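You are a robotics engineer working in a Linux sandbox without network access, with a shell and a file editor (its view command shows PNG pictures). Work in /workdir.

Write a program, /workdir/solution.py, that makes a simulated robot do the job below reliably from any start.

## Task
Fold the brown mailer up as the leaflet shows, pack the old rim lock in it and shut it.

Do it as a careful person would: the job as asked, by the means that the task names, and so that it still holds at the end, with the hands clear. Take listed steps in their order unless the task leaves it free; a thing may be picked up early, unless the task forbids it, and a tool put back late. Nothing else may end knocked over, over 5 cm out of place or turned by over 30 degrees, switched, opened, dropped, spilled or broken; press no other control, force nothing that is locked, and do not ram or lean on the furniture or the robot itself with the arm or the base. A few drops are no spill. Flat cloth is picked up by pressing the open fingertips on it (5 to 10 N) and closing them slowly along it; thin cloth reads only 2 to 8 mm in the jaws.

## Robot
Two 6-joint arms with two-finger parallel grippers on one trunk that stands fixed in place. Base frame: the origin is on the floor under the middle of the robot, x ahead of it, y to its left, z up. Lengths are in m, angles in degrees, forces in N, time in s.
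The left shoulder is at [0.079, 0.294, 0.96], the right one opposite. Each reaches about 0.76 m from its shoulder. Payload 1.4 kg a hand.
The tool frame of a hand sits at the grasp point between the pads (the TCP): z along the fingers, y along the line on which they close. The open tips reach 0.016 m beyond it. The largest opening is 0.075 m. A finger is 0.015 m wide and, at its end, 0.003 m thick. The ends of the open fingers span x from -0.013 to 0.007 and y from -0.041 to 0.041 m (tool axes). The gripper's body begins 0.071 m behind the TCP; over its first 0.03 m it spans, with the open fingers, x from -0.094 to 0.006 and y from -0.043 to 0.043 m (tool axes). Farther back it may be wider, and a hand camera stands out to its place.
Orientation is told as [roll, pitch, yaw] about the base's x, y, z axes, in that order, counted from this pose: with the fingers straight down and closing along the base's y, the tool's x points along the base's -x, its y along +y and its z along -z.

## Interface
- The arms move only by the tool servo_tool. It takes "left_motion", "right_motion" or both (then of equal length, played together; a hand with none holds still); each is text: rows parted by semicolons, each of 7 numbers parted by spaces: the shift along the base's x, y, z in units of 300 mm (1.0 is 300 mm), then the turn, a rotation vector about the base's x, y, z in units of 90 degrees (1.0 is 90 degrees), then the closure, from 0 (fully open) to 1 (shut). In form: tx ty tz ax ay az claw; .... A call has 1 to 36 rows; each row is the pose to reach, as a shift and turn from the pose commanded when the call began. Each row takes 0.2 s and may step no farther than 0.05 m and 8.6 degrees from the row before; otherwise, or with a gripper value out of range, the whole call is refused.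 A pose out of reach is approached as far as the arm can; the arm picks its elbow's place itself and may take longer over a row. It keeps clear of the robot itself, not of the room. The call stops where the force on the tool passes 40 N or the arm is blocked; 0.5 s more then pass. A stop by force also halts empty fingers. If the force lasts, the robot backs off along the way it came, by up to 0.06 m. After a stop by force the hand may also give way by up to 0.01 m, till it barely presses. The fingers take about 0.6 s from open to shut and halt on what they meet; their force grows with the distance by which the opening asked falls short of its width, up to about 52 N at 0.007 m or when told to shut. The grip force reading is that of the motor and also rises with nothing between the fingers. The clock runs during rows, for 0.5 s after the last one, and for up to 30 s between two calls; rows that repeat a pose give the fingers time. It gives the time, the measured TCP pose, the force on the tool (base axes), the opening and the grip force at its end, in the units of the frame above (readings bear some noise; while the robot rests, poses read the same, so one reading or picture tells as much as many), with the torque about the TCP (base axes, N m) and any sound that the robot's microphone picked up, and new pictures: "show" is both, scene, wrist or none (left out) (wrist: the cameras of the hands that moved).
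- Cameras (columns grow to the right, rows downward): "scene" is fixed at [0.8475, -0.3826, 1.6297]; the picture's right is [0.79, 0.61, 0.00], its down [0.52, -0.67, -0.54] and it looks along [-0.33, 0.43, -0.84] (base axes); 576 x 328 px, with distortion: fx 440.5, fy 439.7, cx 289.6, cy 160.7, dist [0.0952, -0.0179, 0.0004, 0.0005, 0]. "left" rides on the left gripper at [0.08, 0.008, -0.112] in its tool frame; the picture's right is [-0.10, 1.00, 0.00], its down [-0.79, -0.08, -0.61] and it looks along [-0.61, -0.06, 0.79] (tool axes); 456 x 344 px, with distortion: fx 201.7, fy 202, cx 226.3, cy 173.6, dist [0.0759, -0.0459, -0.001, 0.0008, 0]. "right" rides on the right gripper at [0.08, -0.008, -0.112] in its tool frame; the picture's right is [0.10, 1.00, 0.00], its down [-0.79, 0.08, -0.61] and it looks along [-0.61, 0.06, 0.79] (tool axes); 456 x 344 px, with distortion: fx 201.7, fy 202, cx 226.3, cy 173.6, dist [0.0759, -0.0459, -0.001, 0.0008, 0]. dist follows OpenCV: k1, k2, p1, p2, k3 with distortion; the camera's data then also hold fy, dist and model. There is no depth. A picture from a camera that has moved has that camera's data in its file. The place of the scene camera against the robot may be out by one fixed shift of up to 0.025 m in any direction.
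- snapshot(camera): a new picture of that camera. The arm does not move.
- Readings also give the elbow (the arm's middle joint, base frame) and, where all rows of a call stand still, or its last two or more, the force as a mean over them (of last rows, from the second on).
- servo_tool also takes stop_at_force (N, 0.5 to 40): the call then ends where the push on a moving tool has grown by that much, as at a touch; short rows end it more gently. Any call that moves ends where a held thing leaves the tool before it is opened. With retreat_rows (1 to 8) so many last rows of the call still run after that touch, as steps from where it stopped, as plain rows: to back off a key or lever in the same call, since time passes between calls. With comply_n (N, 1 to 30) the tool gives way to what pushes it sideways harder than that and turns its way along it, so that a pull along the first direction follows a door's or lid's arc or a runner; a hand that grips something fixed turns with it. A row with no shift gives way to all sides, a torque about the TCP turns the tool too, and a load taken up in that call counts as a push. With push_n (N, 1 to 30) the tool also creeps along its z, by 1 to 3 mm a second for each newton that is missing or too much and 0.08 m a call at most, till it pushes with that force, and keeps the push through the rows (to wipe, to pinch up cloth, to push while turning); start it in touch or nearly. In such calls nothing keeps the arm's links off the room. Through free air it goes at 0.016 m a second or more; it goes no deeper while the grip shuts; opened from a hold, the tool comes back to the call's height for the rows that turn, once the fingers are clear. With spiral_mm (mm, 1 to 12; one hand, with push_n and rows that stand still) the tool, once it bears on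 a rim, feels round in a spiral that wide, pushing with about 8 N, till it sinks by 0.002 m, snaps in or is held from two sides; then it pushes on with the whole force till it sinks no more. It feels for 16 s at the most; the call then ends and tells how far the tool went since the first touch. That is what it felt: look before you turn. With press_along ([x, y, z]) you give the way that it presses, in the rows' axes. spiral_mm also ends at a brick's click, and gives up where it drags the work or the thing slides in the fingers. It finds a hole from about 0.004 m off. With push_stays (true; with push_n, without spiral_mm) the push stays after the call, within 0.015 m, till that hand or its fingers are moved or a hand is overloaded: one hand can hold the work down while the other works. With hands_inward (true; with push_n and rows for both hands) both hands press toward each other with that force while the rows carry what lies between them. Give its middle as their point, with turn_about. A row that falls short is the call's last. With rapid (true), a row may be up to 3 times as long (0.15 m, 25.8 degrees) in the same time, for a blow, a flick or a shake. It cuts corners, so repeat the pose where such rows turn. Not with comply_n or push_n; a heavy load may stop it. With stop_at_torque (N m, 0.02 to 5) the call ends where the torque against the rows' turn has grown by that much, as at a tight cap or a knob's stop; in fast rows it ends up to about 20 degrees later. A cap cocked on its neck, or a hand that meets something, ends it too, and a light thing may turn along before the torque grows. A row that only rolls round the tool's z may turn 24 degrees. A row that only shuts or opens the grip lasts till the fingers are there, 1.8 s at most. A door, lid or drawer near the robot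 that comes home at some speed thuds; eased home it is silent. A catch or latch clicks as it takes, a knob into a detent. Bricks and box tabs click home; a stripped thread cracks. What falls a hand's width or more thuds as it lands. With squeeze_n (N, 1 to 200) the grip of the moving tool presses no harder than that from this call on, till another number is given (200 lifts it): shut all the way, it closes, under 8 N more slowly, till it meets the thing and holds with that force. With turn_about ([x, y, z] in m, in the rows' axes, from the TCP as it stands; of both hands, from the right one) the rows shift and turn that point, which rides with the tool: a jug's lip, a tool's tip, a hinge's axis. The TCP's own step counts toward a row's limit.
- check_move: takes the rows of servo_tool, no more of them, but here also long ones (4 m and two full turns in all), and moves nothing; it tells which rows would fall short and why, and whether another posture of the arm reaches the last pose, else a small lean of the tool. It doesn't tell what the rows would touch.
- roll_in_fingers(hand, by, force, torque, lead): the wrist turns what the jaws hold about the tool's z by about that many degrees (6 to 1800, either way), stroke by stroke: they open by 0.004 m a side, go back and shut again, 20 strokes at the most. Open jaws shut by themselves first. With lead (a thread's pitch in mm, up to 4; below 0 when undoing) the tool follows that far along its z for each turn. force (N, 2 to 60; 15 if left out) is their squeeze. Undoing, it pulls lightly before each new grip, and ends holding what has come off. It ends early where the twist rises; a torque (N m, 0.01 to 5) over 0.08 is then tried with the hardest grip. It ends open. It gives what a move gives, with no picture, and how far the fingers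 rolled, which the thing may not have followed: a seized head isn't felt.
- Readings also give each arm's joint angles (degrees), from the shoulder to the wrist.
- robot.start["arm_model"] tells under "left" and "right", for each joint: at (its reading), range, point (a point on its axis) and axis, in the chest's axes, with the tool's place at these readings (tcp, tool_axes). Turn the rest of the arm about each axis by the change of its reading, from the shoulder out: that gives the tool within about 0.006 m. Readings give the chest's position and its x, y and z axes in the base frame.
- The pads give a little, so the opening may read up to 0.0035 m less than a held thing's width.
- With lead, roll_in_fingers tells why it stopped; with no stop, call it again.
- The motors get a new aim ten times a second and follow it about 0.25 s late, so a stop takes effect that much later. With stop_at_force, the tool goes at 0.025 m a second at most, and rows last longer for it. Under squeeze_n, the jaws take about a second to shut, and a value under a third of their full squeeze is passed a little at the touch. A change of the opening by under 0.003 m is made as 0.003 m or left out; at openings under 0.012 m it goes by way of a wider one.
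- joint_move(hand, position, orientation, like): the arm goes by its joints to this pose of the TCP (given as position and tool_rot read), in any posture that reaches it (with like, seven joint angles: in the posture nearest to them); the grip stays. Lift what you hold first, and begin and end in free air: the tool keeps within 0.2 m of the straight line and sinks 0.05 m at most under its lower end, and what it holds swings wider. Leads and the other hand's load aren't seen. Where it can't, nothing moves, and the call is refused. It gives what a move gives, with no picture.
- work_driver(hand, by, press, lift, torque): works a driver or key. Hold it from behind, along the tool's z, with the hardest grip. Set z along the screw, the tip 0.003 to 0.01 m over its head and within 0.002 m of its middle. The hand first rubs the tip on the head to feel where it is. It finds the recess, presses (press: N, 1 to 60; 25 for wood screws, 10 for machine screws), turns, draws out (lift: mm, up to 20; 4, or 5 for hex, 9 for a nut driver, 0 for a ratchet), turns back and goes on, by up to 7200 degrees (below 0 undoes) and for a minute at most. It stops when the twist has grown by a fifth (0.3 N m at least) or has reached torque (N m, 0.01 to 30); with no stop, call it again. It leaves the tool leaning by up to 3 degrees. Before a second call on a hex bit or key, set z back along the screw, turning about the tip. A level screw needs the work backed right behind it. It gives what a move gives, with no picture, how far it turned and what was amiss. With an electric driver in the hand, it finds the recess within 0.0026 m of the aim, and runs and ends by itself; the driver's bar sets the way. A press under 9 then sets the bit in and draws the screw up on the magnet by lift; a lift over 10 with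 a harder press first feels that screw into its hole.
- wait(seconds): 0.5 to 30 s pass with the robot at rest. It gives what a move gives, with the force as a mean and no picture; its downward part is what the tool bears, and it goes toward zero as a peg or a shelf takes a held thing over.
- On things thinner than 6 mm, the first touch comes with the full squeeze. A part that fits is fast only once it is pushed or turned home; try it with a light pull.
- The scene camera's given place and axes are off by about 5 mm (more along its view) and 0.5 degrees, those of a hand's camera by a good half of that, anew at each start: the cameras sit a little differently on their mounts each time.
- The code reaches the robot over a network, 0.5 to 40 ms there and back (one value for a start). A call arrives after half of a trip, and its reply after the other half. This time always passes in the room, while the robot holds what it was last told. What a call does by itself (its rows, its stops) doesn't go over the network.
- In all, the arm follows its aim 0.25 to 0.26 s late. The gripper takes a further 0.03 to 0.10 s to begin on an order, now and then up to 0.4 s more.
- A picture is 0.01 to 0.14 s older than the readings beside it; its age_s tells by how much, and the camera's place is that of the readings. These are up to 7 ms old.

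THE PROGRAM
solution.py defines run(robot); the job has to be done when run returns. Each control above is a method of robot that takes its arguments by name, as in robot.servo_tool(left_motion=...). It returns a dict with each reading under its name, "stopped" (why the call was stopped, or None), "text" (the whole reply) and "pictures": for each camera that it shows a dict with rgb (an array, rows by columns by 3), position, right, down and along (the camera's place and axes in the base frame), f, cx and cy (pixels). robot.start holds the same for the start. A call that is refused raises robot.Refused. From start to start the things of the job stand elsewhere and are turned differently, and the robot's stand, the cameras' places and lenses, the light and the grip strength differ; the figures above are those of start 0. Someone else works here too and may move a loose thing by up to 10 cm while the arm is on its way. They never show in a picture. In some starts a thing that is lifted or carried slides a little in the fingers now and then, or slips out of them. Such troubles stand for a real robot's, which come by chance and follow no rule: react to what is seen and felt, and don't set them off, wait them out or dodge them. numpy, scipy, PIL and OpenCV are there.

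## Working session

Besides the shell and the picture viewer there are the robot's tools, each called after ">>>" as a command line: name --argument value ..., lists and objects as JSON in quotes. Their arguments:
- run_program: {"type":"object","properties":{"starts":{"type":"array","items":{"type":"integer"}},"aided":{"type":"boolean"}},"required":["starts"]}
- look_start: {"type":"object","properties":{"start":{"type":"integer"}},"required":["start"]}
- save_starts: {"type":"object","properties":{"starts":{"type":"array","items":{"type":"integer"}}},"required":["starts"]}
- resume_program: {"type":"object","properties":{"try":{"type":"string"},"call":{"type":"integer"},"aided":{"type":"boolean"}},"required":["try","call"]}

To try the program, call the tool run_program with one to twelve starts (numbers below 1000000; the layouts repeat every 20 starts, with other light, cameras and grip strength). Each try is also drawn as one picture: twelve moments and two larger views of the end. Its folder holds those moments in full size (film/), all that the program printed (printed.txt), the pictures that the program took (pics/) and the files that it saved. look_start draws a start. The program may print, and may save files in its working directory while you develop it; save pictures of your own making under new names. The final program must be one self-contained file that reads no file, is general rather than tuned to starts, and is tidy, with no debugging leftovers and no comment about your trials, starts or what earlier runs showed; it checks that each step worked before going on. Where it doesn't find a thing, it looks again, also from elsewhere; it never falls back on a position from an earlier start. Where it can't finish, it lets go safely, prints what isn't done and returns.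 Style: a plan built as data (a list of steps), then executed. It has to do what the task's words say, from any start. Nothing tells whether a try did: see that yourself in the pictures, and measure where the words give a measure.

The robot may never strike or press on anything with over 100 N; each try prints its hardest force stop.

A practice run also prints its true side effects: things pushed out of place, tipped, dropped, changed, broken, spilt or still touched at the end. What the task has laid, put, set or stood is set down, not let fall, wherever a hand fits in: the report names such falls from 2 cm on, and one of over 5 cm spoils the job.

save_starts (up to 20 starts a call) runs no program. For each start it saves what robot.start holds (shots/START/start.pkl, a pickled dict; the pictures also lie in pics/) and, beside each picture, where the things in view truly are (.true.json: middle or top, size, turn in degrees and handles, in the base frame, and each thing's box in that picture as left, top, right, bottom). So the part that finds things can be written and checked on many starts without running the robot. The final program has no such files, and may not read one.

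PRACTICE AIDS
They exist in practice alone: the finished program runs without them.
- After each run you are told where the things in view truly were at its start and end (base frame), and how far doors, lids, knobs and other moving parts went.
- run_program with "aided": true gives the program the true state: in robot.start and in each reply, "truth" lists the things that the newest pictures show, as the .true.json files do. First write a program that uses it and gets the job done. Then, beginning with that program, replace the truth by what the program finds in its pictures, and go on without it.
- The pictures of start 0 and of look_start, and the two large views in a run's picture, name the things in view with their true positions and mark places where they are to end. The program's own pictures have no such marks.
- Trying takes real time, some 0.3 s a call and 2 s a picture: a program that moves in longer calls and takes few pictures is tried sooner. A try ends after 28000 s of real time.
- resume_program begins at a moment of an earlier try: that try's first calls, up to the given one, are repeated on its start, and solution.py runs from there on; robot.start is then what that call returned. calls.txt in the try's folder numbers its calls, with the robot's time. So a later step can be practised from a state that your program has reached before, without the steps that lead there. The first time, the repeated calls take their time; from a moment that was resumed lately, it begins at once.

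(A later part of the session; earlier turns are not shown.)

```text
truly, parts that move: brown mailer back wall turns from 90 (shut) to 0 (open) degrees: -0 at the start, -0 to 160.1 on the way, 83.2 at the end; brown mailer lid turns from 90 (shut) to 0 (open) degrees: -0 at the start, -38 to 5.3 on the way, -18.9 at the end; brown mailer right lid wing turns from 90 (shut) to 0 (open) degrees: 0 at the start, -1.3 to 0.6 on the way, -1.2 at the end; brown mailer right back ear turns from 90 (shut) to 0 (open) degrees: 0 at the start, -76.6 to 165.5 on the way, 94.6 at the end; brown mailer tuck flap turns from 90 (shut) to 0 (open) degrees: -0 at the start, -1.4 to 2.1 on the way, -1.2 at the end; brown mailer right outer wall turns from 90 (shut) to 0 (open) degrees: -0 at the start, -2.1 to 11.1 on the way, 0.7 at the end; brown mailer right wall top turns from 90 (shut) to 0 (open) degrees: 0 at the start, -0.2 to 1.9 on the way, 1.1 at the end; brown mailer left lid wing turns from 90 (shut) to 0 (open) degrees: 0 at the start, 0 to 11.9 on the way, 1.2 at the end
fold the right back ear in: a pose was out of reach
fold the right back ear in: a pose was out of reach
fold the right back ear in: a pose was out of reach
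roll the left side wall over: the side wall is not between the fingers
roll the left side wall over: the side wall is not between the fingers
roll the left side wall over: the side wall is not between the fingers
roll the left side wall over: the side wall is not between the fingers
roll the left side wall over: the side wall is not between the fingers
roll the left side wall over: the side wall is not between the fingers
roll the left side wall over: the side wall is not between the fingers
roll the left side wall over: the side wall is not between the fingers
roll the left side wall over: the side wall is not between the fingers
Not done: roll the left side wall over, roll the right side wall over, pack the lock, fold the left wing in, fold the right wing in, fold the tuck flap, shut the lid, press the lid home

start 513: the program ran to its end; ended at 1411 s after 937 calls; force stops 0; side effects: none; picture: runs/120_start513/film.png
truly, at the start (base frame, m): brown mailer middle [0.495, 0.178, 0.741], turned -104.0 degrees; old rim lock middle [0.537, -0.188, 0.75], turned -57.0 degrees; brown mailer inside top [0.499, 0.177, 0.743], turned -104.0 degrees; brown mailer front wall middle [0.424, 0.196, 0.741], turned to 0.0 degrees (shut 90.0, open 0.0); brown mailer left front ear middle [0.451, 0.298, 0.741], turned to -0.0 degrees (shut 90.0, open 0.0); brown mailer left outer wall middle [0.522, 0.287, 0.741], turned to -0.0 degrees (shut 90.0, open 0.0); brown mailer right front ear middle [0.4, 0.093, 0.741], turned to -0.0 degrees (shut 90.0, open 0.0); brown mailer left wall top middle [0.529, 0.314, 0.741], turned to -0.0 degrees (shut 90.0, open 0.0); brown mailer left inner wall middle [0.535, 0.34, 0.741], turned to 0.0 degrees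 (shut 90.0, open 0.0); brown mailer right outer wall middle [0.468, 0.069, 0.741], turned to -0.0 degrees (shut 90.0, open 0.0); brown mailer left back ear middle [0.591, 0.264, 0.741], turned to 0.0 degrees (shut 90.0, open 0.0); brown mailer back wall middle [0.567, 0.16, 0.741], turned to -0.0 degrees (shut 90.0, open 0.0); brown mailer right wall top middle [0.461, 0.042, 0.741], turned to 0.0 degrees (shut 90.0, open 0.0); brown mailer right inner wall middle [0.455, 0.017, 0.741], turned to 0.0 degrees (shut 90.0, open 0.0); brown mailer right back ear middle [0.54, 0.058, 0.741], turned to 0.0 degrees (shut 90.0, open 0.0); brown mailer left lid wing middle [0.66, 0.234, 0.741], turned to 0.0 degrees (shut 90.0, open 0.0)
truly, at the end (base frame, m): brown mailer middle [0.428, 0.169, 0.741], turned 145.0 degrees; brown mailer inside top [0.426, 0.166, 0.743], turned 145.0 degrees; brown mailer right wall top middle [0.359, 0.219, 0.79], turned to 87.3 degrees (shut 90.0, open 0.0); brown mailer lid middle [0.428, 0.169, 0.787], turned to 91.5 degrees (shut 90.0, open 0.0); brown mailer right lid wing middle [0.365, 0.213, 0.77], turned to 90.8 degrees (shut 90.0, open 0.0); brown mailer right inner wall middle [0.362, 0.216, 0.767], turned to 91.8 degrees (shut 90.0, open 0.0); brown mailer right outer wall middle [0.356, 0.22, 0.766], turned to 89.4 degrees (shut 90.0, open 0.0); brown mailer back wall middle [0.4, 0.129, 0.766], turned to 91.3 degrees (shut 90.0, open 0.0); brown mailer tuck flap middle [0.455, 0.208, 0.764], turned to 87.9 degrees (shut 90.0, open 0.0); brown mailer front wall middle [0.457, 0.21, 0.765], turned to 89.2 degrees (shut 90.0, open 0.0); brown mailer left wall top middle [0.498, 0.12, 0.789], turned to 93.8 degrees (shut 90.0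, open 0.0); brown mailer left inner wall middle [0.495, 0.122, 0.766], turned to 85.3 degrees (shut 90.0, open 0.0); brown mailer left outer wall middle [0.501, 0.118, 0.766], turned to 89.4 degrees (shut 90.0, open 0.0)
truly, parts that move: brown mailer front wall turns from 90 (shut) to 0 (open) degrees: 0 at the start, 0 to 114.4 on the way, 89.2 at the end; brown mailer left front ear turns from 90 (shut) to 0 (open) degrees: -0 at the start, -2.7 to 155.6 on the way, 89.4 at the end; brown mailer left outer wall turns from 90 (shut) to 0 (open) degrees: -0 at the start, -0 to 90.1 on the way, 89.4 at the end; brown mailer right front ear turns from 90 (shut) to 0 (open) degrees: -0 at the start, -0 to 150.9 on the way, 89.4 at the end; brown mailer left wall top turns from 90 (shut) to 0 (open) degrees: -0 at the start, -0 to 94.3 on the way, 93.8 at the end; brown mailer left inner wall turns from 90 (shut) to 0 (open) degrees: 0 at the start, 0 to 111.3 on the way, 85.3 at the end; brown mailer right outer wall turns from 90 (shut) to 0 (open) degrees: -0 at the start, -0 to 90.5 on the way, 89.4 at the end; brown mailer left back ear turns from 90 (shut) to 0 (open) degrees: 0 at the start, -78.8 to 154.2 on the way, 89.4 at the end
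raise the front wall: stopped in row 1 (right hand): the arm was blocked (hand on something outside); the commanded pose is now the measured one
raise the front wall: stopped in row 1 (right hand): the arm was blocked (hand on something outside); the commanded pose is now the measured one
raise the front wall: stopped in row 1 (right hand): the arm was blocked (hand on something outside); the commanded pose is now the measured one
raise the front wall: stopped in row 1 (right hand): the arm was blocked (hand on something outside); the commanded pose is now the measured one
The lock is packed and the mailer is shut.

start 514: the program ran to its end; ended at 1052 s after 690 calls; force stops 0; side effects: none; picture: runs/120_start514/film.png
truly, at the start (base frame, m): brown mailer middle [0.35, 0.228, 0.741], turned -24.0 degrees; old rim lock middle [0.609, -0.003, 0.75], turned -24.0 degrees; brown mailer inside top [0.351, 0.232, 0.743], turned -24.0 degrees; brown mailer left back ear middle [0.282, 0.338, 0.741], turned to 0.0 degrees (shut 90.0, open 0.0); brown mailer left outer wall middle [0.247, 0.274, 0.741], turned to -0.0 degrees (shut 90.0, open 0.0); brown mailer left wall top middle [0.222, 0.286, 0.741], turned to -0.0 degrees (shut 90.0, open 0.0); brown mailer back wall middle [0.38, 0.296, 0.741], turned to -0.0 degrees (shut 90.0, open 0.0); brown mailer left inner wall middle [0.198, 0.296, 0.741], turned to 0.0 degrees (shut 90.0, open 0.0); brown mailer left lid wing middle [0.324, 0.4, 0.741], turned to 0.0 degrees (shut 90.0, open 0.0); brown mailer left front ear middle [0.223, 0.206, 0.741], turned to -0.0 degrees (shut 90.0, open 0.0); brown mailer lid middle [0.409, 0.361, 0.741], turned to -0.0 degrees (shut 90.0, open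 0.0); brown mailer front wall middle [0.32, 0.162, 0.741], turned to 0.0 degrees (shut 90.0, open 0.0); brown mailer tuck flap middle [0.437, 0.423, 0.741], turned to -0.0 degrees (shut 90.0, open 0.0); brown mailer right back ear middle [0.476, 0.251, 0.741], turned to 0.0 degrees (shut 90.0, open 0.0); brown mailer right outer wall middle [0.452, 0.182, 0.741], turned to -0.0 degrees (shut 90.0, open 0.0); brown mailer right lid wing middle [0.495, 0.323, 0.741], turned to 0.0 degrees (shut 90.0, open 0.0)
truly, at the end (base frame, m): brown mailer middle [0.336, 0.187, 0.741], turned 153.0 degrees; brown mailer inside top [0.334, 0.183, 0.743], turned 153.0 degrees; brown mailer right wall top middle [0.26, 0.225, 0.79], turned to 87.3 degrees (shut 90.0, open 0.0); brown mailer right lid wing middle [0.267, 0.221, 0.77], turned to 88.6 degrees (shut 90.0, open 0.0); brown mailer right inner wall middle [0.263, 0.224, 0.767], turned to 91.8 degrees (shut 90.0, open 0.0); brown mailer lid middle [0.336, 0.186, 0.787], turned to 91.4 degrees (shut 90.0, open 0.0); brown mailer right outer wall middle [0.257, 0.227, 0.766], turned to 89.4 degrees (shut 90.0, open 0.0); brown mailer front wall middle [0.359, 0.231, 0.765], turned to 89.1 degrees (shut 90.0, open 0.0); brown mailer tuck flap middle [0.357, 0.228, 0.764], turned to 88.1 degrees (shut 90.0, open 0.0); brown mailer back wall middle [0.314, 0.143, 0.766], turned to 91.4 degrees (shut 90.0, open 0.0); brown mailer left wall top middle [0.412, 0.148, 0.789], turned to 94.0 degrees (shut 90.0, open 0.0); brown mailer left lid wing middle [0.404, 0.152, 0.77], turned to 93.4 degrees (shut 90.0, open 0.0); brown mailer left inner wall middle [0.409, 0.15, 0.766], turned to 85.1 degrees (shut 90.0, open 0.0);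 brown mailer left outer wall middle [0.415, 0.146, 0.766], turned to 89.4 degrees (shut 90.0, open 0.0); mailer leaflet middle [0.554, 0.511, 0.873], turned -60.0 degrees
truly, parts that move: brown mailer left back ear turns from 90 (shut) to 0 (open) degrees: 0 at the start, -78.2 to 158.8 on the way, 89.4 at the end; brown mailer left outer wall turns from 90 (shut) to 0 (open) degrees: -0 at the start, -2.6 to 90 on the way, 89.4 at the end; brown mailer left wall top turns from 90 (shut) to 0 (open) degrees: -0 at the start, -4.4 to 98 on the way, 94 at the end; brown mailer back wall turns from 90 (shut) to 0 (open) degrees: -0 at the start, -0 to 160.5 on the way, 91.4 at the end; brown mailer left inner wall turns from 90 (shut) to 0 (open) degrees: 0 at the start, -1.2 to 110.6 on the way, 85.1 at the end; brown mailer left lid wing turns from 90 (shut) to 0 (open) degrees: 0 at the start, -0.3 to 157.1 on the way, 93.4 at the end; brown mailer left front ear turns from 90 (shut) to 0 (open) degrees: -0 at the start, -0 to 160 on the way, 89.4 at the end; brown mailer lid turns from 90 (shut) to 0 (open) degrees: -0 at the start, -42.6 to 91.4 on the way, 91.4 at the end
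The lock is packed and the mailer is shut.

start 515: the program ran to its end; ended at 966 s after 640 calls; force stops 0; side effects: none; picture: runs/120_start515/film.png
truly, at the start (base frame, m): brown mailer middle [0.252, 0.246, 0.741], turned -14.0 degrees; old rim lock middle [0.59, 0.274, 0.75], turned -154.0 degrees; brown mailer inside top [0.253, 0.25, 0.743], turned -14.0 degrees; brown mailer right front ear middle [0.337, 0.15, 0.741], turned to -0.0 degrees (shut 90.0, open 0.0); brown mailer front wall middle [0.234, 0.175, 0.741], turned to 0.0 degrees (shut 90.0, open 0.0); brown mailer back wall middle [0.27, 0.317, 0.741], turned to -0.0 degrees (shut 90.0, open 0.0); brown mailer lid middle [0.288, 0.387, 0.741], turned to -0.0 degrees (shut 90.0, open 0.0); brown mailer right back ear middle [0.373, 0.29, 0.741], turned to 0.0 degrees (shut 90.0, open 0.0); brown mailer right outer wall middle [0.361, 0.218, 0.741], turned to -0.0 degrees (shut 90.0, open 0.0); brown mailer left back ear middle [0.167, 0.342, 0.741], turned to 0.0 degrees (shut 90.0, open 0.0); brown mailer right wall top middle [0.388, 0.212, 0.741], turned to 0.0 degrees (shut 90.0, open 0.0); brown mailer left front ear middle [0.131, 0.202, 0.741], turned to -0.0 degrees (shut 90.0, open 0.0); brown mailer left outer wall middle [0.143, 0.274, 0.741], turned to -0.0 degrees (shut 90.0, open 0.0); brown mailer right lid wing middle [0.379, 0.365, 0.741], turned to 0.0 degrees (shut 90.0, open 0.0); brown mailer right inner wall middle [0.413, 0.205, 0.741], turned to 0.0 degrees (shut 90.0, open 0.0); brown mailer left lid wing middle [0.197, 0.411, 0.741], turned to 0.0 degrees (shut 90.0, open 0.0)
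truly, at the end (base frame, m): brown mailer middle [0.34, 0.233, 0.741], turned 162.0 degrees; brown mailer inside top [0.339, 0.229, 0.743], turned 162.0 degrees; brown mailer right wall top middle [0.259, 0.259, 0.79], turned to 86.8 degrees (shut 90.0, open 0.0); brown mailer lid middle [0.34, 0.232, 0.787], turned to 91.4 degrees (shut 90.0, open 0.0); brown mailer right lid wing middle [0.267, 0.256, 0.77], turned to 89.7 degrees (shut 90.0, open 0.0); brown mailer right inner wall middle [0.263, 0.257, 0.767], turned to 92.3 degrees (shut 90.0, open 0.0); brown mailer right outer wall middle [0.256, 0.26, 0.766], turned to 89.4 degrees (shut 90.0, open 0.0); brown mailer front wall middle [0.355, 0.28, 0.765], turned to 89.1 degrees (shut 90.0, open 0.0); brown mailer tuck flap middle [0.354, 0.277, 0.764], turned to 88.0 degrees (shut 90.0, open 0.0); brown mailer back wall middle [0.325, 0.186, 0.766], turned to 91.4 degrees (shut 90.0, open 0.0); brown mailer left wall top middle [0.421, 0.207, 0.789], turned to 89.0 degrees (shut 90.0, open 0.0); brown mailer left inner wall middle [0.418, 0.208, 0.766], turned to 90.1 degrees (shut 90.0, open 0.0); brown mailer left outer wall middle [0.424, 0.206, 0.766], turned to 89.4 degrees (shut 90.0, open 0.0); mailer leaflet middle [0.364, 0.633, 0.873], turned -19.0 degrees
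truly, parts that move: brown mailer right front ear turns from 90 (shut) to 0 (open) degrees: -0 at the start, -0 to 156.5 on the way, 89.4 at the end; brown mailer front wall turns from 90 (shut) to 0 (open) degrees: 0 at the start, 0 to 114.3 on the way, 89.1 at the end; brown mailer back wall turns from 90 (shut) to 0 (open) degrees: -0 at the start, -0 to 160.7 on the way, 91.4 at the end; brown mailer lid turns from 90 (shut) to 0 (open) degrees: -0 at the start, -44.3 to 91.4 on the way, 91.4 at the end; brown mailer right back ear turns from 90 (shut) to 0 (open) degrees: 0 at the start, -78.7 to 151.3 on the way, 89.4 at the end; brown mailer right outer wall turns from 90 (shut) to 0 (open) degrees: -0 at the start, -1.3 to 90.5 on the way, 89.4 at the end; brown mailer left back ear turns from 90 (shut) to 0 (open) degrees: 0 at the start, -78.7 to 151.5 on the way, 89.4 at the end; brown mailer right wall top turns from 90 (shut) to 0 (open) degrees: 0 at the start, -0.2 to 95 on the way, 86.8 at the end
The lock is packed and the mailer is shut.

start 516: the program ran to its end; ended at 921 s after 636 calls; force stops 0; side effects: none; picture: runs/120_start516/film.png
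truly, at the start (base frame, m): brown mailer middle [0.291, 0.155, 0.741], turned -48.0 degrees; old rim lock middle [0.563, 0.015, 0.75], turned 61.0 degrees; brown mailer inside top [0.294, 0.157, 0.743], turned -48.0 degrees; brown mailer left back ear middle [0.275, 0.282, 0.741], turned to 0.0 degrees (shut 90.0, open 0.0); brown mailer left outer wall middle [0.217, 0.239, 0.741], turned to -0.0 degrees (shut 90.0, open 0.0); brown mailer left lid wing middle [0.338, 0.322, 0.741], turned to 0.0 degrees (shut 90.0, open 0.0); brown mailer left wall top middle [0.198, 0.259, 0.741], turned to -0.0 degrees (shut 90.0, open 0.0); brown mailer left inner wall middle [0.181, 0.279, 0.741], turned to 0.0 degrees (shut 90.0, open 0.0); brown mailer back wall middle [0.346, 0.204, 0.741], turned to -0.0 degrees (shut 90.0, open 0.0); brown mailer lid middle [0.4, 0.251, 0.741], turned to -0.0 degrees (shut 90.0, open 0.0); brown mailer left front ear middle [0.167, 0.186, 0.741], turned to -0.0 degrees (shut 90.0, open 0.0); brown mailer tuck flap middle [0.451, 0.297, 0.741], turned to -0.0 degrees (shut 90.0, open 0.0); brown mailer front wall middle [0.237, 0.106, 0.741], turned to 0.0 degrees (shut 90.0, open 0.0); brown mailer right back ear middle [0.416, 0.123, 0.741], turned to 0.0 degrees (shut 90.0, open 0.0); brown mailer right lid wing middle [0.463, 0.182, 0.741], turned to 0.0 degrees (shut 90.0, open 0.0); brown mailer right outer wall middle [0.366, 0.071, 0.741], turned to -0.0 degrees (shut 90.0, open 0.0)
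truly, at the end (base frame, m): brown mailer inside top [0.336, 0.156, 0.743], turned -118.0 degrees; brown mailer right wall top middle [0.292, 0.083, 0.789], turned to 93.7 degrees (shut 90.0, open 0.0); brown mailer lid middle [0.333, 0.158, 0.787], turned to 91.4 degrees (shut 90.0, open 0.0); brown mailer right front ear middle [0.267, 0.097, 0.764], turned to 89.4 degrees (shut 90.0, open 0.0); brown mailer right lid wing middle [0.296, 0.09, 0.77], turned to 89.1 degrees (shut 90.0, open 0.0); brown mailer front wall middle [0.288, 0.182, 0.765], turned to 89.1 degrees (shut 90.0, open 0.0); brown mailer right inner wall middle [0.294, 0.086, 0.766], turned to 85.4 degrees (shut 90.0, open 0.0); brown mailer tuck flap middle [0.291, 0.18, 0.764], turned to 88.1 degrees (shut 90.0, open 0.0); brown mailer right outer wall middle [0.291, 0.08, 0.766], turned to 89.4 degrees (shut 90.0, open 0.0); brown mailer left wall top middle [0.373, 0.233, 0.789], turned to 93.8 degrees (shut 90.0, open 0.0); brown mailer back wall middle [0.376, 0.135, 0.766], turned to 91.4 degrees (shut 90.0, open 0.0); brown mailer left inner wall middle [0.371, 0.23, 0.766], turned to 85.3 degrees (shut 90.0, open 0.0); brown mailer left outer wall middle [0.374, 0.236, 0.766], turned to 89.4 degrees (shut 90.0, open 0.0)
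truly, parts that move: brown mailer left back ear turns from 90 (shut) to 0 (open) degrees: 0 at the start, -77.7 to 154.8 on the way, 89.4 at the end; brown mailer left outer wall turns from 90 (shut) to 0 (open) degrees: -0 at the start, -1.9 to 90 on the way, 89.4 at the end; brown mailer left lid wing turns from 90 (shut) to 0 (open) degrees: 0 at the start, -0.2 to 144.4 on the way, 88.6 at the end; brown mailer left wall top turns from 90 (shut) to 0 (open) degrees: -0 at the start, -1.1 to 97 on the way, 93.8 at the end; brown mailer left inner wall turns from 90 (shut) to 0 (open) degrees: 0 at the start, -1.1 to 111.2 on the way, 85.3 at the end; brown mailer back wall turns from 90 (shut) to 0 (open) degrees: -0 at the start, -0 to 160.4 on the way, 91.4 at the end; brown mailer lid turns from 90 (shut) to 0 (open) degrees: -0 at the start, -48.1 to 91.4 on the way, 91.4 at the end; brown mailer left front ear turns from 90 (shut) to 0 (open) degrees: -0 at the start, -0 to 155.3 on the way, 89.4 at the end
The lock is packed and the mailer is shut.

start 517: the program ran to its end; ended at 1062 s after 722 calls; force stops 0; side effects: none; picture: runs/120_start517/film.png
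truly, at the start (base frame, m): brown mailer middle [0.337, 0.133, 0.741], turned -30.0 degrees; old rim lock middle [0.524, 0.013, 0.75], turned -128.0 degrees; brown mailer inside top [0.339, 0.137, 0.743], turned -30.0 degrees; brown mailer left back ear middle [0.28, 0.248, 0.741], turned to 0.0 degrees (shut 90.0, open 0.0); brown mailer left lid wing middle [0.327, 0.307, 0.741], turned to 0.0 degrees (shut 90.0, open 0.0); brown mailer back wall middle [0.373, 0.197, 0.741], turned to -0.0 degrees (shut 90.0, open 0.0); brown mailer left outer wall middle [0.239, 0.189, 0.741], turned to -0.0 degrees (shut 90.0, open 0.0); brown mailer lid middle [0.409, 0.26, 0.741], turned to -0.0 degrees (shut 90.0, open 0.0); brown mailer left wall top middle [0.215, 0.202, 0.741], turned to -0.0 degrees (shut 90.0, open 0.0); brown mailer left inner wall middle [0.192, 0.215, 0.741], turned to 0.0 degrees (shut 90.0, open 0.0); brown mailer left front ear middle [0.209, 0.123, 0.741], turned to -0.0 degrees (shut 90.0, open 0.0); brown mailer tuck flap middle [0.442, 0.319, 0.741], turned to -0.0 degrees (shut 90.0, open 0.0); brown mailer front wall middle [0.301, 0.07, 0.741], turned to 0.0 degrees (shut 90.0, open 0.0); brown mailer right back ear middle [0.465, 0.144, 0.741], turned to 0.0 degrees (shut 90.0, open 0.0); brown mailer right lid wing middle [0.491, 0.214, 0.741], turned to 0.0 degrees (shut 90.0, open 0.0); brown mailer right outer wall middle [0.435, 0.078, 0.741], turned to -0.0 degrees (shut 90.0, open 0.0)
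truly, at the end (base frame, m): brown mailer middle [0.351, 0.161, 0.741], turned -117.0 degrees; brown mailer inside top [0.354, 0.159, 0.743], turned -117.0 degrees; brown mailer lid middle [0.351, 0.16, 0.787], turned to 91.5 degrees (shut 90.0, open 0.0); brown mailer left wall top middle [0.389, 0.237, 0.789], turned to 91.4 degrees (shut 90.0, open 0.0); brown mailer right wall top middle [0.312, 0.084, 0.789], turned to 89.3 degrees (shut 90.0, open 0.0); brown mailer front wall middle [0.306, 0.183, 0.765], turned to 89.2 degrees (shut 90.0, open 0.0); brown mailer tuck flap middle [0.309, 0.181, 0.764], turned to 87.9 degrees (shut 90.0, open 0.0); brown mailer right lid wing middle [0.316, 0.091, 0.77], turned to 88.7 degrees (shut 90.0, open 0.0); brown mailer left inner wall middle [0.387, 0.233, 0.766], turned to 87.7 degrees (shut 90.0, open 0.0); brown mailer back wall middle [0.394, 0.139, 0.766], turned to 91.3 degrees (shut 90.0, open 0.0); brown mailer left outer wall middle [0.39, 0.24, 0.766], turned to 89.4 degrees (shut 90.0, open 0.0); brown mailer right outer wall middle [0.311, 0.081, 0.766], turned to 89.4 degrees (shut 90.0, open 0.0)
truly, parts that move: brown mailer left back ear turns from 90 (shut) to 0 (open) degrees: 0 at the start, -77.4 to 148 on the way, 89.4 at the end; brown mailer left lid wing turns from 90 (shut) to 0 (open) degrees: 0 at the start, -0.4 to 157.2 on the way, 92.7 at the end; brown mailer back wall turns from 90 (shut) to 0 (open) degrees: -0 at the start, -0 to 160.3 on the way, 91.3 at the end; brown mailer left outer wall turns from 90 (shut) to 0 (open) degrees: -0 at the start, -3.7 to 90.2 on the way, 89.4 at the end; brown mailer lid turns from 90 (shut) to 0 (open) degrees: -0 at the start, -42.4 to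 91.5 on the way, 91.5 at the end; brown mailer left wall top turns from 90 (shut) to 0 (open) degrees: -0 at the start, -6.4 to 95.7 on the way, 91.4 at the end; brown mailer left inner wall turns from 90 (shut) to 0 (open) degrees: 0 at the start, -0.7 to 111.1 on the way, 87.7 at the end; brown mailer left front ear turns from 90 (shut) to 0 (open) degrees: -0 at the start, -0 to 156.7 on the way, 89.4 at the end
fold the left back ear in: the card did not give way
The lock is packed and the mailer is shut.

start 518: the program ran to its end; ended at 1117 s after 774 calls; force stops 0; side effects: none; picture: runs/120_start518/film.png
truly, at the start (base frame, m): brown mailer middle [0.322, 0.023, 0.741], turned -73.0 degrees; old rim lock middle [0.569, -0.189, 0.75], turned -48.0 degrees; brown mailer inside top [0.326, 0.024, 0.743], turned -73.0 degrees; brown mailer left front ear middle [0.221, 0.103, 0.741], turned to -0.0 degrees (shut 90.0, open 0.0); brown mailer left outer wall middle [0.288, 0.13, 0.741], turned to -0.0 degrees (shut 90.0, open 0.0); brown mailer front wall middle [0.252, 0.001, 0.741], turned to 0.0 degrees (shut 90.0, open 0.0); brown mailer left wall top middle [0.28, 0.156, 0.741], turned to -0.0 degrees (shut 90.0, open 0.0); brown mailer left inner wall middle [0.272, 0.182, 0.741], turned to 0.0 degrees (shut 90.0, open 0.0); brown mailer left back ear middle [0.359, 0.146, 0.741], turned to 0.0 degrees (shut 90.0, open 0.0); brown mailer back wall middle [0.392, 0.045, 0.741], turned to -0.0 degrees (shut 90.0, open 0.0); brown mailer right front ear middle [0.285, -0.1, 0.741], turned to -0.0 degrees (shut 90.0, open 0.0); brown mailer right outer wall middle [0.356, -0.084, 0.741], turned to -0.0 degrees (shut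 90.0, open 0.0); brown mailer left lid wing middle [0.433, 0.157, 0.741], turned to 0.0 degrees (shut 90.0, open 0.0); brown mailer lid middle [0.461, 0.067, 0.741], turned to -0.0 degrees (shut 90.0, open 0.0); brown mailer right back ear middle [0.423, -0.056, 0.741], turned to 0.0 degrees (shut 90.0, open 0.0); brown mailer right wall top middle [0.364, -0.11, 0.741], turned to 0.0 degrees (shut 90.0, open 0.0)
truly, at the end (base frame, m): brown mailer inside top [0.374, -0.014, 0.743], turned -57.0 degrees; brown mailer left wall top middle [0.325, 0.056, 0.79], turned to 88.4 degrees (shut 90.0, open 0.0); brown mailer lid middle [0.371, -0.016, 0.787], turned to 91.5 degrees (shut 90.0, open 0.0); brown mailer left inner wall middle [0.327, 0.052, 0.766], turned to 90.7 degrees (shut 90.0, open 0.0); brown mailer back wall middle [0.412, 0.01, 0.766], turned to 91.3 degrees (shut 90.0, open 0.0); brown mailer left outer wall middle [0.323, 0.058, 0.766], turned to 89.4 degrees (shut 90.0, open 0.0); brown mailer front wall middle [0.329, -0.043, 0.765], turned to 89.2 degrees (shut 90.0, open 0.0); brown mailer right wall top middle [0.417, -0.088, 0.789], turned to 89.9 degrees (shut 90.0, open 0.0); brown mailer right lid wing middle [0.413, -0.081, 0.77], turned to 88.6 degrees (shut 90.0, open 0.0); brown mailer right inner wall middle [0.415, -0.085, 0.766], turned to 89.2 degrees (shut 90.0, open 0.0); brown mailer right outer wall middle [0.419, -0.091, 0.766], turned to 89.4 degrees (shut 90.0, open 0.0); mailer leaflet middle [0.577, 0.292, 0.873], turned -42.0 degrees
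truly, parts that move: brown mailer left front ear turns from 90 (shut) to 0 (open) degrees: -0 at the start, -0 to 156.4 on the way, 89.4 at the end; brown mailer left outer wall turns from 90 (shut) to 0 (open) degrees: -0 at the start, -0 to 90.5 on the way, 89.4 at the end; brown mailer front wall turns from 90 (shut) to 0 (open) degrees: 0 at the start, 0 to 114.3 on the way, 89.2 at the end; brown mailer left wall top turns from 90 (shut) to 0 (open) degrees: -0 at the start, -1.1 to 97.7 on the way, 88.4 at the end; brown mailer left inner wall turns from 90 (shut) to 0 (open) degrees: 0 at the start, -1.1 to 112.3 on the way, 90.7 at the end; brown mailer left back ear turns from 90 (shut) to 0 (open) degrees: 0 at the start, -77.5 to 147.6 on the way, 89.4 at the end; brown mailer back wall turns from 90 (shut) to 0 (open) degrees: -0 at the start, -0 to 160.3 on the way, 91.3 at the end; brown mailer right front ear turns from 90 (shut) to 0 (open) degrees: -0 at the start, -0 to 157.9 on the way, 89.4 at the end
The lock is packed and the mailer is shut.

start 519: the program ran to its end; ended at 913 s after 607 calls; force stops 0; side effects: none; picture: runs/120_start519/film.png
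truly, at the start (base frame, m): brown mailer middle [0.311, 0.024, 0.741], turned -44.0 degrees; old rim lock middle [0.607, -0.176, 0.75], turned 1.0 degrees; brown mailer inside top [0.314, 0.027, 0.743], turned -44.0 degrees; brown mailer back wall middle [0.362, 0.078, 0.741], turned to -0.0 degrees (shut 90.0, open 0.0); brown mailer left back ear middle [0.284, 0.149, 0.741], turned to 0.0 degrees (shut 90.0, open 0.0); brown mailer left outer wall middle [0.23, 0.102, 0.741], turned to -0.0 degrees (shut 90.0, open 0.0); brown mailer lid middle [0.411, 0.13, 0.741], turned to -0.0 degrees (shut 90.0, open 0.0); brown mailer left lid wing middle [0.344, 0.195, 0.741], turned to 0.0 degrees (shut 90.0, open 0.0); brown mailer left wall top middle [0.21, 0.12, 0.741], turned to -0.0 degrees (shut 90.0, open 0.0); brown mailer left inner wall middle [0.191, 0.139, 0.741], turned to 0.0 degrees (shut 90.0, open 0.0); brown mailer front wall middle [0.261, -0.029, 0.741], turned to 0.0 degrees (shut 90.0, open 0.0); brown mailer left front ear middle [0.185, 0.045, 0.741], turned to -0.0 degrees (shut 90.0, open 0.0); brown mailer right back ear middle [0.438, 0.003, 0.741], turned to 0.0 degrees (shut 90.0, open 0.0); brown mailer tuck flap middle [0.459, 0.179, 0.741], turned to -0.0 degrees (shut 90.0, open 0.0); brown mailer right lid wing middle [0.48, 0.066, 0.741], turned to 0.0 degrees (shut 90.0, open 0.0); brown mailer right outer wall middle [0.393, -0.053, 0.741], turned to -0.0 degrees (shut 90.0, open 0.0)
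truly, at the end (base frame, m): brown mailer middle [0.385, 0.121, 0.741], turned 146.0 degrees; brown mailer inside top [0.383, 0.117, 0.743], turned 146.0 degrees; brown mailer right wall top middle [0.314, 0.168, 0.79], turned to 86.9 degrees (shut 90.0, open 0.0); brown mailer lid middle [0.385, 0.12, 0.787], turned to 91.5 degrees (shut 90.0, open 0.0); brown mailer right lid wing middle [0.32, 0.163, 0.77], turned to 89.5 degrees (shut 90.0, open 0.0); brown mailer right inner wall middle [0.317, 0.166, 0.767], turned to 92.2 degrees (shut 90.0, open 0.0); brown mailer right outer wall middle [0.311, 0.17, 0.766], turned to 89.4 degrees (shut 90.0, open 0.0); brown mailer front wall middle [0.412, 0.162, 0.765], turned to 89.2 degrees (shut 90.0, open 0.0); brown mailer tuck flap middle [0.411, 0.16, 0.764], turned to 87.9 degrees (shut 90.0, open 0.0); brown mailer back wall middle [0.358, 0.08, 0.766], turned to 91.3 degrees (shut 90.0, open 0.0); brown mailer left wall top middle [0.456, 0.073, 0.79], turned to 85.4 degrees (shut 90.0, open 0.0); brown mailer left inner wall middle [0.452, 0.075, 0.767], turned to 93.7 degrees (shut 90.0, open 0.0); brown mailer left outer wall middle [0.458, 0.072, 0.766], turned to 89.4 degrees (shut 90.0, open 0.0); mailer leaflet middle [0.602, 0.315, 0.873], turned -59.0 degrees
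truly, parts that move: brown mailer back wall turns from 90 (shut) to 0 (open) degrees: -0 at the start, -0 to 160.1 on the way, 91.3 at the end; brown mailer left back ear turns from 90 (shut) to 0 (open) degrees: 0 at the start, -76.6 to 153.6 on the way, 89.4 at the end; brown mailer left outer wall turns from 90 (shut) to 0 (open) degrees: -0 at the start, -0 to 90.5 on the way, 89.4 at the end; brown mailer lid turns from 90 (shut) to 0 (open) degrees: -0 at the start, -42.7 to 91.5 on the way, 91.5 at the end; brown mailer left lid wing turns from 90 (shut) to 0 (open) degrees: 0 at the start, -0.1 to 145.1 on the way, 88.7 at the end; brown mailer left wall top turns from 90 (shut) to 0 (open) degrees: -0 at the start, -0 to 95.3 on the way, 85.4 at the end; brown mailer left inner wall turns from 90 (shut) to 0 (open) degrees: 0 at the start, 0 to 111.8 on the way, 93.7 at the end; brown mailer front wall turns from 90 (shut) to 0 (open) degrees: 0 at the start, 0 to 110.6 on the way, 89.2 at the end
The lock is packed and the mailer is shut.
```

```bash
cd /workdir && ls runs/120_start512 && cat runs/120_start512/printed.txt && head -5 runs/120_start512/calls.txt && ls runs/120_start512/pics | wc -l
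```

```text
calls.txt
film
film.png
pics
printed.txt
solution.py
fold the right back ear in: a pose was out of reach
fold the right back ear in: a pose was out of reach
fold the right back ear in: a pose was out of reach
roll the left side wall over: the side wall is not between the fingers
roll the left side wall over: the side wall is not between the fingers
roll the left side wall over: the side wall is not between the fingers
roll the left side wall over: the side wall is not between the fingers
roll the left side wall over: the side wall is not between the fingers
roll the left side wall over: the side wall is not between the fingers
roll the left side wall over: the side wall is not between the fingers
roll the left side wall over: the side wall is not between the fingers
roll the left side wall over: the side wall is not between the fingers
Not done: roll the left side wall over, roll the right side wall over, pack the lock, fold the left wing in, fold the right wing in, fold the tuck flap, shut the lid, press the lid home
1 0.1 s snapshot
2 0.1 s snapshot
3 0.1 s snapshot
4 11.2 s servo_tool
5 14.2 s servo_tool
558
```

View /workdir/runs/120_start512/film.png

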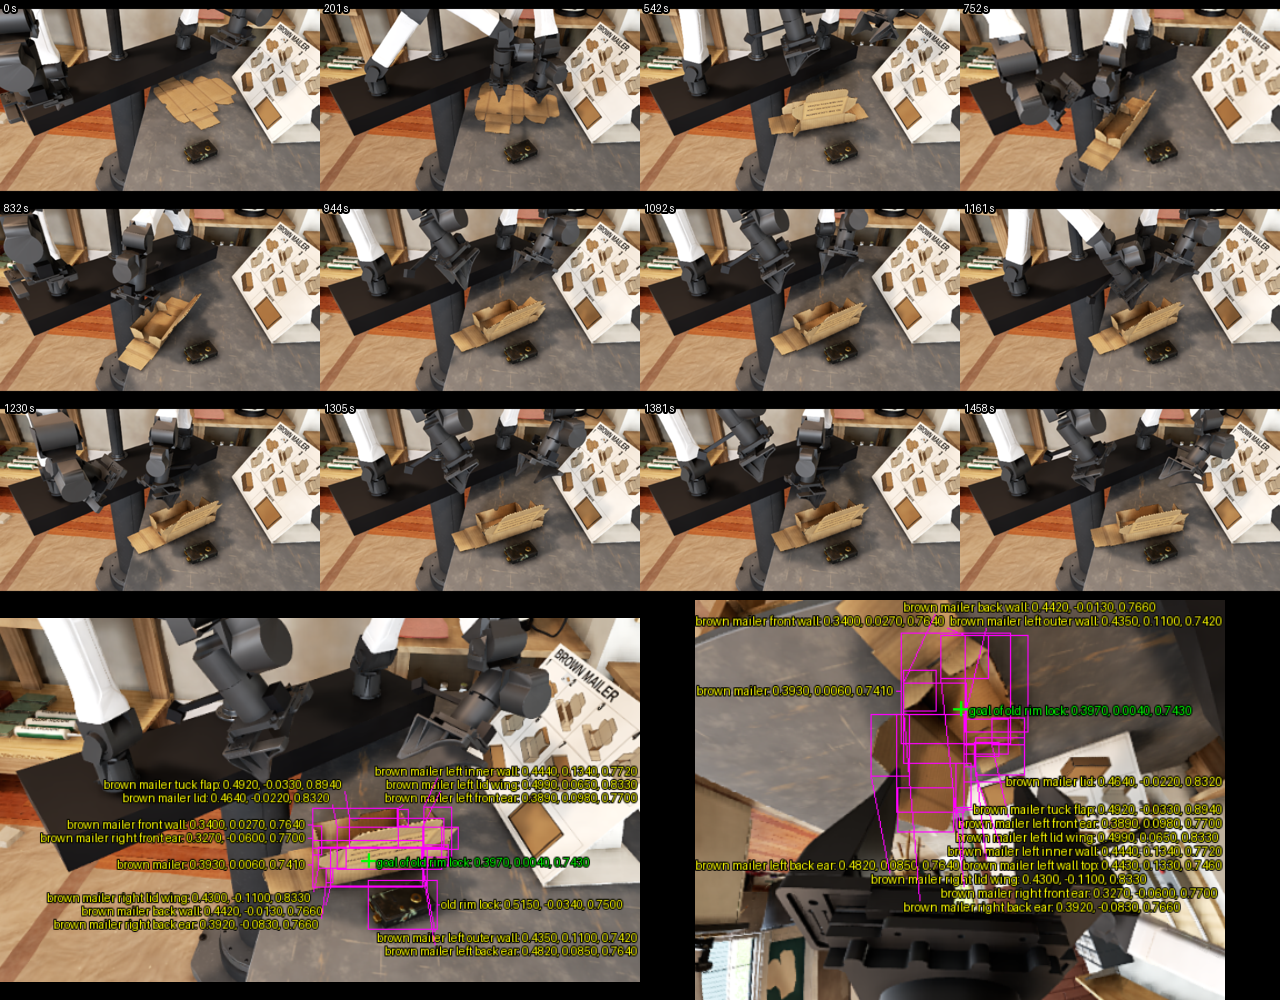

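```bash
cd /workdir && sed -n 140,425p src/job.py
```

```text
                earlier[arm].append(self.arms.aim[arm].joints(arm))
            views += self.look(rough=True)
        for view in views:
            view.stand = view.corrected(self.eyes.errors[CAMERAS.index(view.camera)])
        self.map_table(views[3:])
        if not self.lock_shows(views[3:]):
            self.find_lock()
        self.surveyed = True

    def find_mailer(self, views):
        """Tries the pose that each picture suggests, and keeps the one at which most of the outline shows."""
        def outline(pose):
            self.mailer.pose = pose
            return self.eyes.fit(views, self.mailer, self.doubt(30), rough=True)
        poses = [search(some, 'brown', self.mailer, (0.42, 0.1, 0), (0.26, 0.42, 175), 0.025)[0]
                 for some in [views, *zip(views)]]
        if outline(max(poses, key=outline)) < 130:
            raise Trouble('the mailer is not in sight')

    def map_table(self, views):
        self.edge = table_edge(views, self.mailer)
        along = np.degrees(np.arctan2(self.edge[1], self.edge[0])) - 90
        self.leaflet.pose = search(views, 'white', self.leaflet, (*self.mailer.pose[:2] + 0.35 * self.edge[:2], along),
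                                   (0.35, 0.35, 45), 0.025, lambda poses: self.planner().inside(poses) > 300,
                                   self.mailer.shown())[0]
        self.spot_lock(views, *ANYWHERE)

    def screens(self):
        """The faces that may hide the lock."""
        return self.leaflet.shown() + self.mailer.shown()[1:]

    def spot_lock(self, views, centre, spans):
        """Looks for the lock's dark iron, then for its sharp edges. In doubt it lies as it lay."""
        def on_table(poses):
            return (np.abs(self.planner().inside(poses) - 310) < 285) & (poses[..., 0] > 0.2)
        lock, before, screens = self.lock, self.lock.pose, self.screens()
        rough, score = search(views, 'iron', lock, centre, spans, 0.012, on_table, screens)
        lock.pose, sharpness = search(views, 'bright', lock, (*rough[:2], centre[2]), (0.045, 0.045, 85), FINELY,
                                      screens=screens)
        if math.dist(before[:2], rough[:2]) < 0.06:
            pose, usual = search(views, 'bright', lock, before, CLOSE, FINELY, screens=screens)
            lock.pose = pose if usual > sharpness - 0.05 else lock.pose
        if score + 2 * sharpness > 0.6 and on_table(lock.pose) and self.lock_shows(views):
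            return True
        lock.pose = before
        return False

    def lock_shows(self, views):
        return max(cover(views, 'iron', self.lock, self.screens()), default=0) > 0.4

    def find_lock(self):
        """Looks for the lock where it was, then all over the table and from other places."""
        for spot in (None, self.lock.pose[:2], self.mailer.pose[:2], (0.55, -0.15), (0.55, 0.15), (0.45, 0.4)):
            cameras = CAMERAS
            if spot is not None:
                cameras = 'scene', 'left' if spot[1] > 0 else 'right'
                self.perch(cameras[1], np.array([*spot, TABLE]))
            views = [self.eyes.view(camera) for camera in cameras]
            if self.spot_lock(views, self.lock.pose, NEARBY) or self.spot_lock(views, *ANYWHERE):
                return
        raise Trouble('the lock is not in sight')

    def doubt(self, shift=10):
        """How far each part of the mailer's state may be off. Creases that are set flat or square count as sure."""
        return np.r_[shift, shift, shift / 2.5, np.where(np.abs((self.mailer.state[3:] + 45) % 90 - 45) < 0.01, 0.001, 5)]

    def middle(self):
        return self.mailer.cloud().mean(0)

    def look(self, watch=(), rough=False, spans=(0.12, 0.12, 45)):
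        """Brings the mailer's pose, and the angles of the creases to watch, up to date."""
        views, mailer = self.eyes.views(), self.mailer
        maps = [(view, view.evidence(self.edge, self.leaflet, self.middle())) for view in views]
        usual, tries = mailer.state.copy(), []
        for pose in (mailer.pose, search(views, 'brown', mailer, mailer.pose, spans, 0.02)[0]):
            mailer.state = usual.copy()
            mailer.pose = pose
            self.eyes.fit(views, mailer, self.doubt(), rough=rough)
            for name in [*watch] * 2:
                scan(maps, mailer, [name], range(0, 30, 3) if name == 'base' else range(-60, 125, 6))
                if name == 'base' and mailer['back'] < 45:
                    scan(maps, mailer, ['base', 'back'], range(9, 30, 3))
            tries.append((agreement(maps, mailer) - 1500 * len(tries), mailer.state, [view.play for view in views]))
        _, mailer.state, plays = max(tries, key=lambda entry: entry[0])
        for view, play in zip(views, plays):
            view.play = play
        self.eyes.fit(views, mailer, self.doubt(), rough=rough)
        if np.median(cover(views, 'brown', mailer) or [1]) < 0.65:
            mailer.state = usual
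            raise Trouble('the mailer is not where it was')
        self.eyes.learn()
        return views

    # moving

    def route(self, arm, end, laden=False):
        """Waypoints through free air to this one, round whatever is in the way, and the least room along them."""
        other, card = self.arms.aim[OTHER[arm]], self.mailer.cloud()
        if laden:
            card = (card + lattice((-35, 35), (-35, 35), (0, 0), count=2)[::2, None]).reshape(-1, 3)
        planner = self.planner(lock=not laden)
        path, least = planner.route(arm, self.arms.aim[arm].joints(arm), end.joints(arm), (other.tcp, other.axes), card)
        return [end.holding(*forward(arm, q)[:2]) for q in path[2:-1:2]] + [end], least

    def travel(self, arm, end, laden=False, first=True):
        """Takes a hand to a waypoint. If the way is tight, the other hand goes home first, unless it holds on."""
        ways, least = self.route(arm, end, laden)
        if least < 5 and first and OTHER[arm] not in self.busy:
            with contextlib.suppress(Trouble):
                self.travel(OTHER[arm], HOME[OTHER[arm]], first=False)
            ways, least = self.route(arm, end, laden)
        if least < -8:
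            raise Trouble(f'no free way for the {arm} hand')
        self.arms.go({arm: ways}, step=45, swing=8, laden=laden)
        self.arms.settle(arm)

    def perch(self, arm, target=None, avoid=(), unlike=()):
        """Takes a hand out of the way, to where its camera sees the mailer or another target."""
        others, target = stack([self.arms.aim[OTHER[arm]], *avoid]), self.middle() if target is None else target
        scene = np.array(self.robot.start['pictures']['scene']['position'])
        q, score = self.planner().perches(arm, target, others, self.mailer.cloud(), scene)
        if len(unlike):
            score += np.linalg.norm((q[:, None] - unlike) * (1, 1, 1, 1, 1.5, 0.7), axis=-1).min(1) / 2
        else:
            score -= np.abs(q - self.arms.aim[arm].joints(arm)).max(1) / 6
        self.travel(arm, HOME[arm].holding(*forward(arm, q[score.argmax()])[:2]) if len(q) else HOME[arm])

    def make_way(self, arm, ways):
        """Sends the other hand elsewhere if this one would come near it."""
        other = self.arms.aim[OTHER[arm]]
        if not self.busy and arms_apart(*(stack(ways), (other.tcp, other.axes))[::SIDE[arm]]).min() < 55:
            self.perch(OTHER[arm], avoid=ways)

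    def approach(self, arm, way):
        """Goes to a waypoint near the mailer, and takes the mailer's pose from there as this hand's frame."""
        before = self.mailer.pose
        self.travel(arm, way.on(before))
        self.look()
        self.frame[arm] = self.mailer.pose
        if moved(before, self.mailer.pose, 12):
            raise Trouble('the mailer has moved')

    def do(self, paths, **options):
        """Runs through waypoints given in each hand's frame. Tells the miss at the last one that insists."""
        return self.arms.track({arm: [way.on(self.frame[arm]) for way in ([ways] if isinstance(ways, Way) else ways)]
                                for arm, ways in paths.items()}, **options)

    def take(self, arm, option, then=()):
        """Presses on the mailer or pinches a wall of it."""
        above, near, at, firm = option.ways
        self.make_way(arm, [way.on(self.mailer.pose) for way in option.ways] + list(then))
        self.approach(arm, above)
        lean = self.mailer['lid'] - AJAR
        self.do({arm: [swung(above, lean), swung(near, lean)] if 'lid' in option.keeps else near}, step=20)
        if near.gap > at.gap:
            self.do({arm: at.but(gap=near.gap)}, step=10)
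            if not 0.8 < self.arms.grip(arm, 0, 40) < 7:
                raise Trouble('the fingers missed the card')
        self.do({arm: [at, firm]}, step=8)
        self.busy.add(arm)
        self.sprung = {name: self.mailer[name] for name in option.keeps}
        self.mailer.bend(option.keeps)

    def release(self, options):
        """Lets go of what these options hold, and takes the hands away."""
        self.arms.go({arm: self.arms.where(arm) for arm in options})
        for arm, option in options.items():
            if option.ways[1].gap:
                self.arms.grip(arm, option.ways[1].gap)
        self.do({arm: option.ways[1::-1] for arm, option in options.items()})
        self.mailer.bend(self.sprung)
        self.sprung, self.busy = {}, set()
        for arm in options:
            self.perch(arm)

    def drag(self, ways, route, load=0.0):
        """Takes each hand's waypoint along a route of poses, pushing on against the table's friction."""
        paths = {}
        for arm, way in ways.items():
            path, drag = [way.on(pose) for pose in (self.frame[arm], *route)], FRICTION * (load - way.push[2])
            pushes = [way.push + drag * unit(b.at - a.at) for a, b in zip(path, path[1:])]
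            paths[arm] = [each.but(push=push) for each, push in zip(path, pushes + pushes[-1:])]
            self.frame[arm] = route[-1]
        self.arms.go(paths, step=15 if drag else 25, lead=0.07)
        for arm in paths if drag else ():
            self.arms.track({arm: [paths[arm][-1].but(insist=3)]}, within=4, lead=0.08)

    def carry(self, options, route, end):
        """Slides the mailer along a route; empty and held by a wall, it is lifted a little."""
        ways = {arm: option.ways[-1] for arm, option in options.items()}
        for arm, option in options.items():
            self.take(arm, option, [ways[arm].on(pose) for pose in route] + [option.ways[0].on(route[-1])])
        self.drag({arm: way.by(0, 0, 0 if way.push.any() or self.packed else 4) for arm, way in ways.items()},
                  route, LOCK_WEIGHT * self.packed)
        self.mailer.pose = end
        self.release(options)
        self.look(['base'] if 8 < self.mailer['back'] < 45 else [])

    def let_go(self):
        """Sets down what is carried, opens the hands and draws them clear, last the one that holds the mailer."""
        order = sorted(SIDE, key=lambda arm: arm in self.busy)
        self.mailer.bend(self.sprung)
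        self.sprung, self.busy = {}, set()
        for arm in SIDE:
            self.arms.relax(arm)
        with contextlib.suppress(Trouble):
            self.arms.go({arm: self.arms.aim[arm] for arm in SIDE})
        for arm in order:
            self.arms.relax(arm)
            way, width = self.arms.aim[arm], self.arms.width(arm)
            with contextlib.suppress(Trouble):
                if width - way.gap > 40:
                    way = way.but(at=(*way.at[:2], 6))
                    self.arms.go({arm: way}, step=10, stop_at_force=12)
            with contextlib.suppress(Trouble):
                if way.at[2] < 200:
                    self.arms.go({arm: self.arms.where(arm)})
                    self.arms.grip(arm, min(width + 25 * (width > 0.8), OPEN))
                    back = self.arms.aim[arm].by(*way.axes[:, 2] * -30)
                    self.arms.go({arm: [back, back.by(0, 0, 60)]}, step=15)
        for arm in SIDE:
            with contextlib.suppress(Trouble):
                self.perch(arm, unlike=[self.arms.aim[arm].joints(arm)][self.surveyed:])

    # choosing where to work

    def lock_reach(self, poses):
        return np.max([self.planner(lock=False).margins(arm, LOCK_GRASPS, poses) for arm in SIDE], (0, 1))

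    def lock_goal(self):
        """The nearest place where a hand can take the lock, if possible by a way that is clear of the mailer."""
        pose, (c, s) = self.lock.pose, cs(np.arange(0, 360, 15))
        shifts = np.concatenate([far * np.column_stack([c, s, 0 * c]) for far in np.arange(0.04, 0.3, 0.03)])
        spots = np.insert(np.linspace(pose, pose + shifts, 5)[1:, :, :2], 2, TABLE, -1)
        clear = np.clip(1000 * cKDTree(self.mailer.cloud()).query(spots)[0].min(0) - 75, -5, 0)
        score = np.minimum(self.lock_reach(pose + shifts), 35) + np.minimum(self.planner().inside(spots).min(0) - 70, 0)
        return pose + shifts[np.argmax(score + clear - 100 * np.linalg.norm(shifts, axis=1))]

    def station(self, steps):
        """Slides the mailer till a step of the first stage is within reach. Gives it, its arm and its options."""
        first = [step for step in steps if step.stage == steps[0].stage]
        for carries in range(10):
            ranks = [(step.rank(self, self.mailer.pose[None])[0], step) for step in first]
            rank, step = max(ranks, key=lambda pair: pair[0][0])
            if rank[1] >= min(ENOUGH, 14 - 2 * carries):
                side, i, j = rank[2:].astype(int)
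                return step, list(SIDE)[side], step.work[i], step.hold[j] if step.hold else None
            self.carry(*self.trip(steps))
        raise Trouble('no place to work within reach')

    def trip(self, steps):
        """The first leg of a trip to where the first of the steps, and many of the next, are within reach."""
        if not self.packed:
            self.spot_lock(self.eyes.views(), self.lock.pose, NEARBY)
        planner, step, flat = self.planner(), steps[0], steps[0].stage <= 2
        grasps = SLIDES if flat else HIGH_TOWS if self.packed else TOWS
        poses, cost, first_leg = planner.trips(self.mailer.pose, step.shape, grasps, 90 if flat else 180)
        some = np.flatnonzero(np.isfinite(cost))
        ranks = step.rank(self, poses[some])
        score = 2 * ranks[:, 0] - cost[some] - 3 * planner.toll(poses[some], step.shape)
        going = reached = ranks[:, 1] > ENOUGH
        if not reached.any() and self.crowded is None and not self.packed:
            self.crowded = True
            raise Trouble('the lock may be in the way')
        if not (ranks[:, 1] > -5).any():
            raise Trouble('no place to work within reach')
        for before, later in zip(steps, steps[1:7]):
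            going = reached if later.stage > before.stage else going
            within = going.copy()
            if going.any():
                within[going] = later.rank(self, poses[some[going]])[:, 1] > ENOUGH + 5
            score, reached = score + 12 * within, reached & within
        index, goal = some[score.argmax()], poses[some[score.argmax()]]
        if ranks[score.argmax(), 1] < ENOUGH + 6:
            near = goal + lattice(*[(-500 * size, 500 * size) for size in STEPS], count=5)
            goal = near[np.argmax(2 * step.rank(self, near)[:, 0] - 3 * planner.toll(near, step.shape))]
        return first_leg(index, goal)

    # the steps

    def stroke(self, arm, ways, hold):
        """Runs through the waypoints. A hand that pins the mailer leans against their push."""
        firm, share = hold.ways[-1], np.array([0.6, 0.6, 0]) * ('front' not in hold.keeps)
        return self.do({arm: ways, OTHER[arm]: [firm.but(push=firm.push - share * way.push) for way in ways]}, step=15)

    def fold(self, step, arm, work, hold):
```

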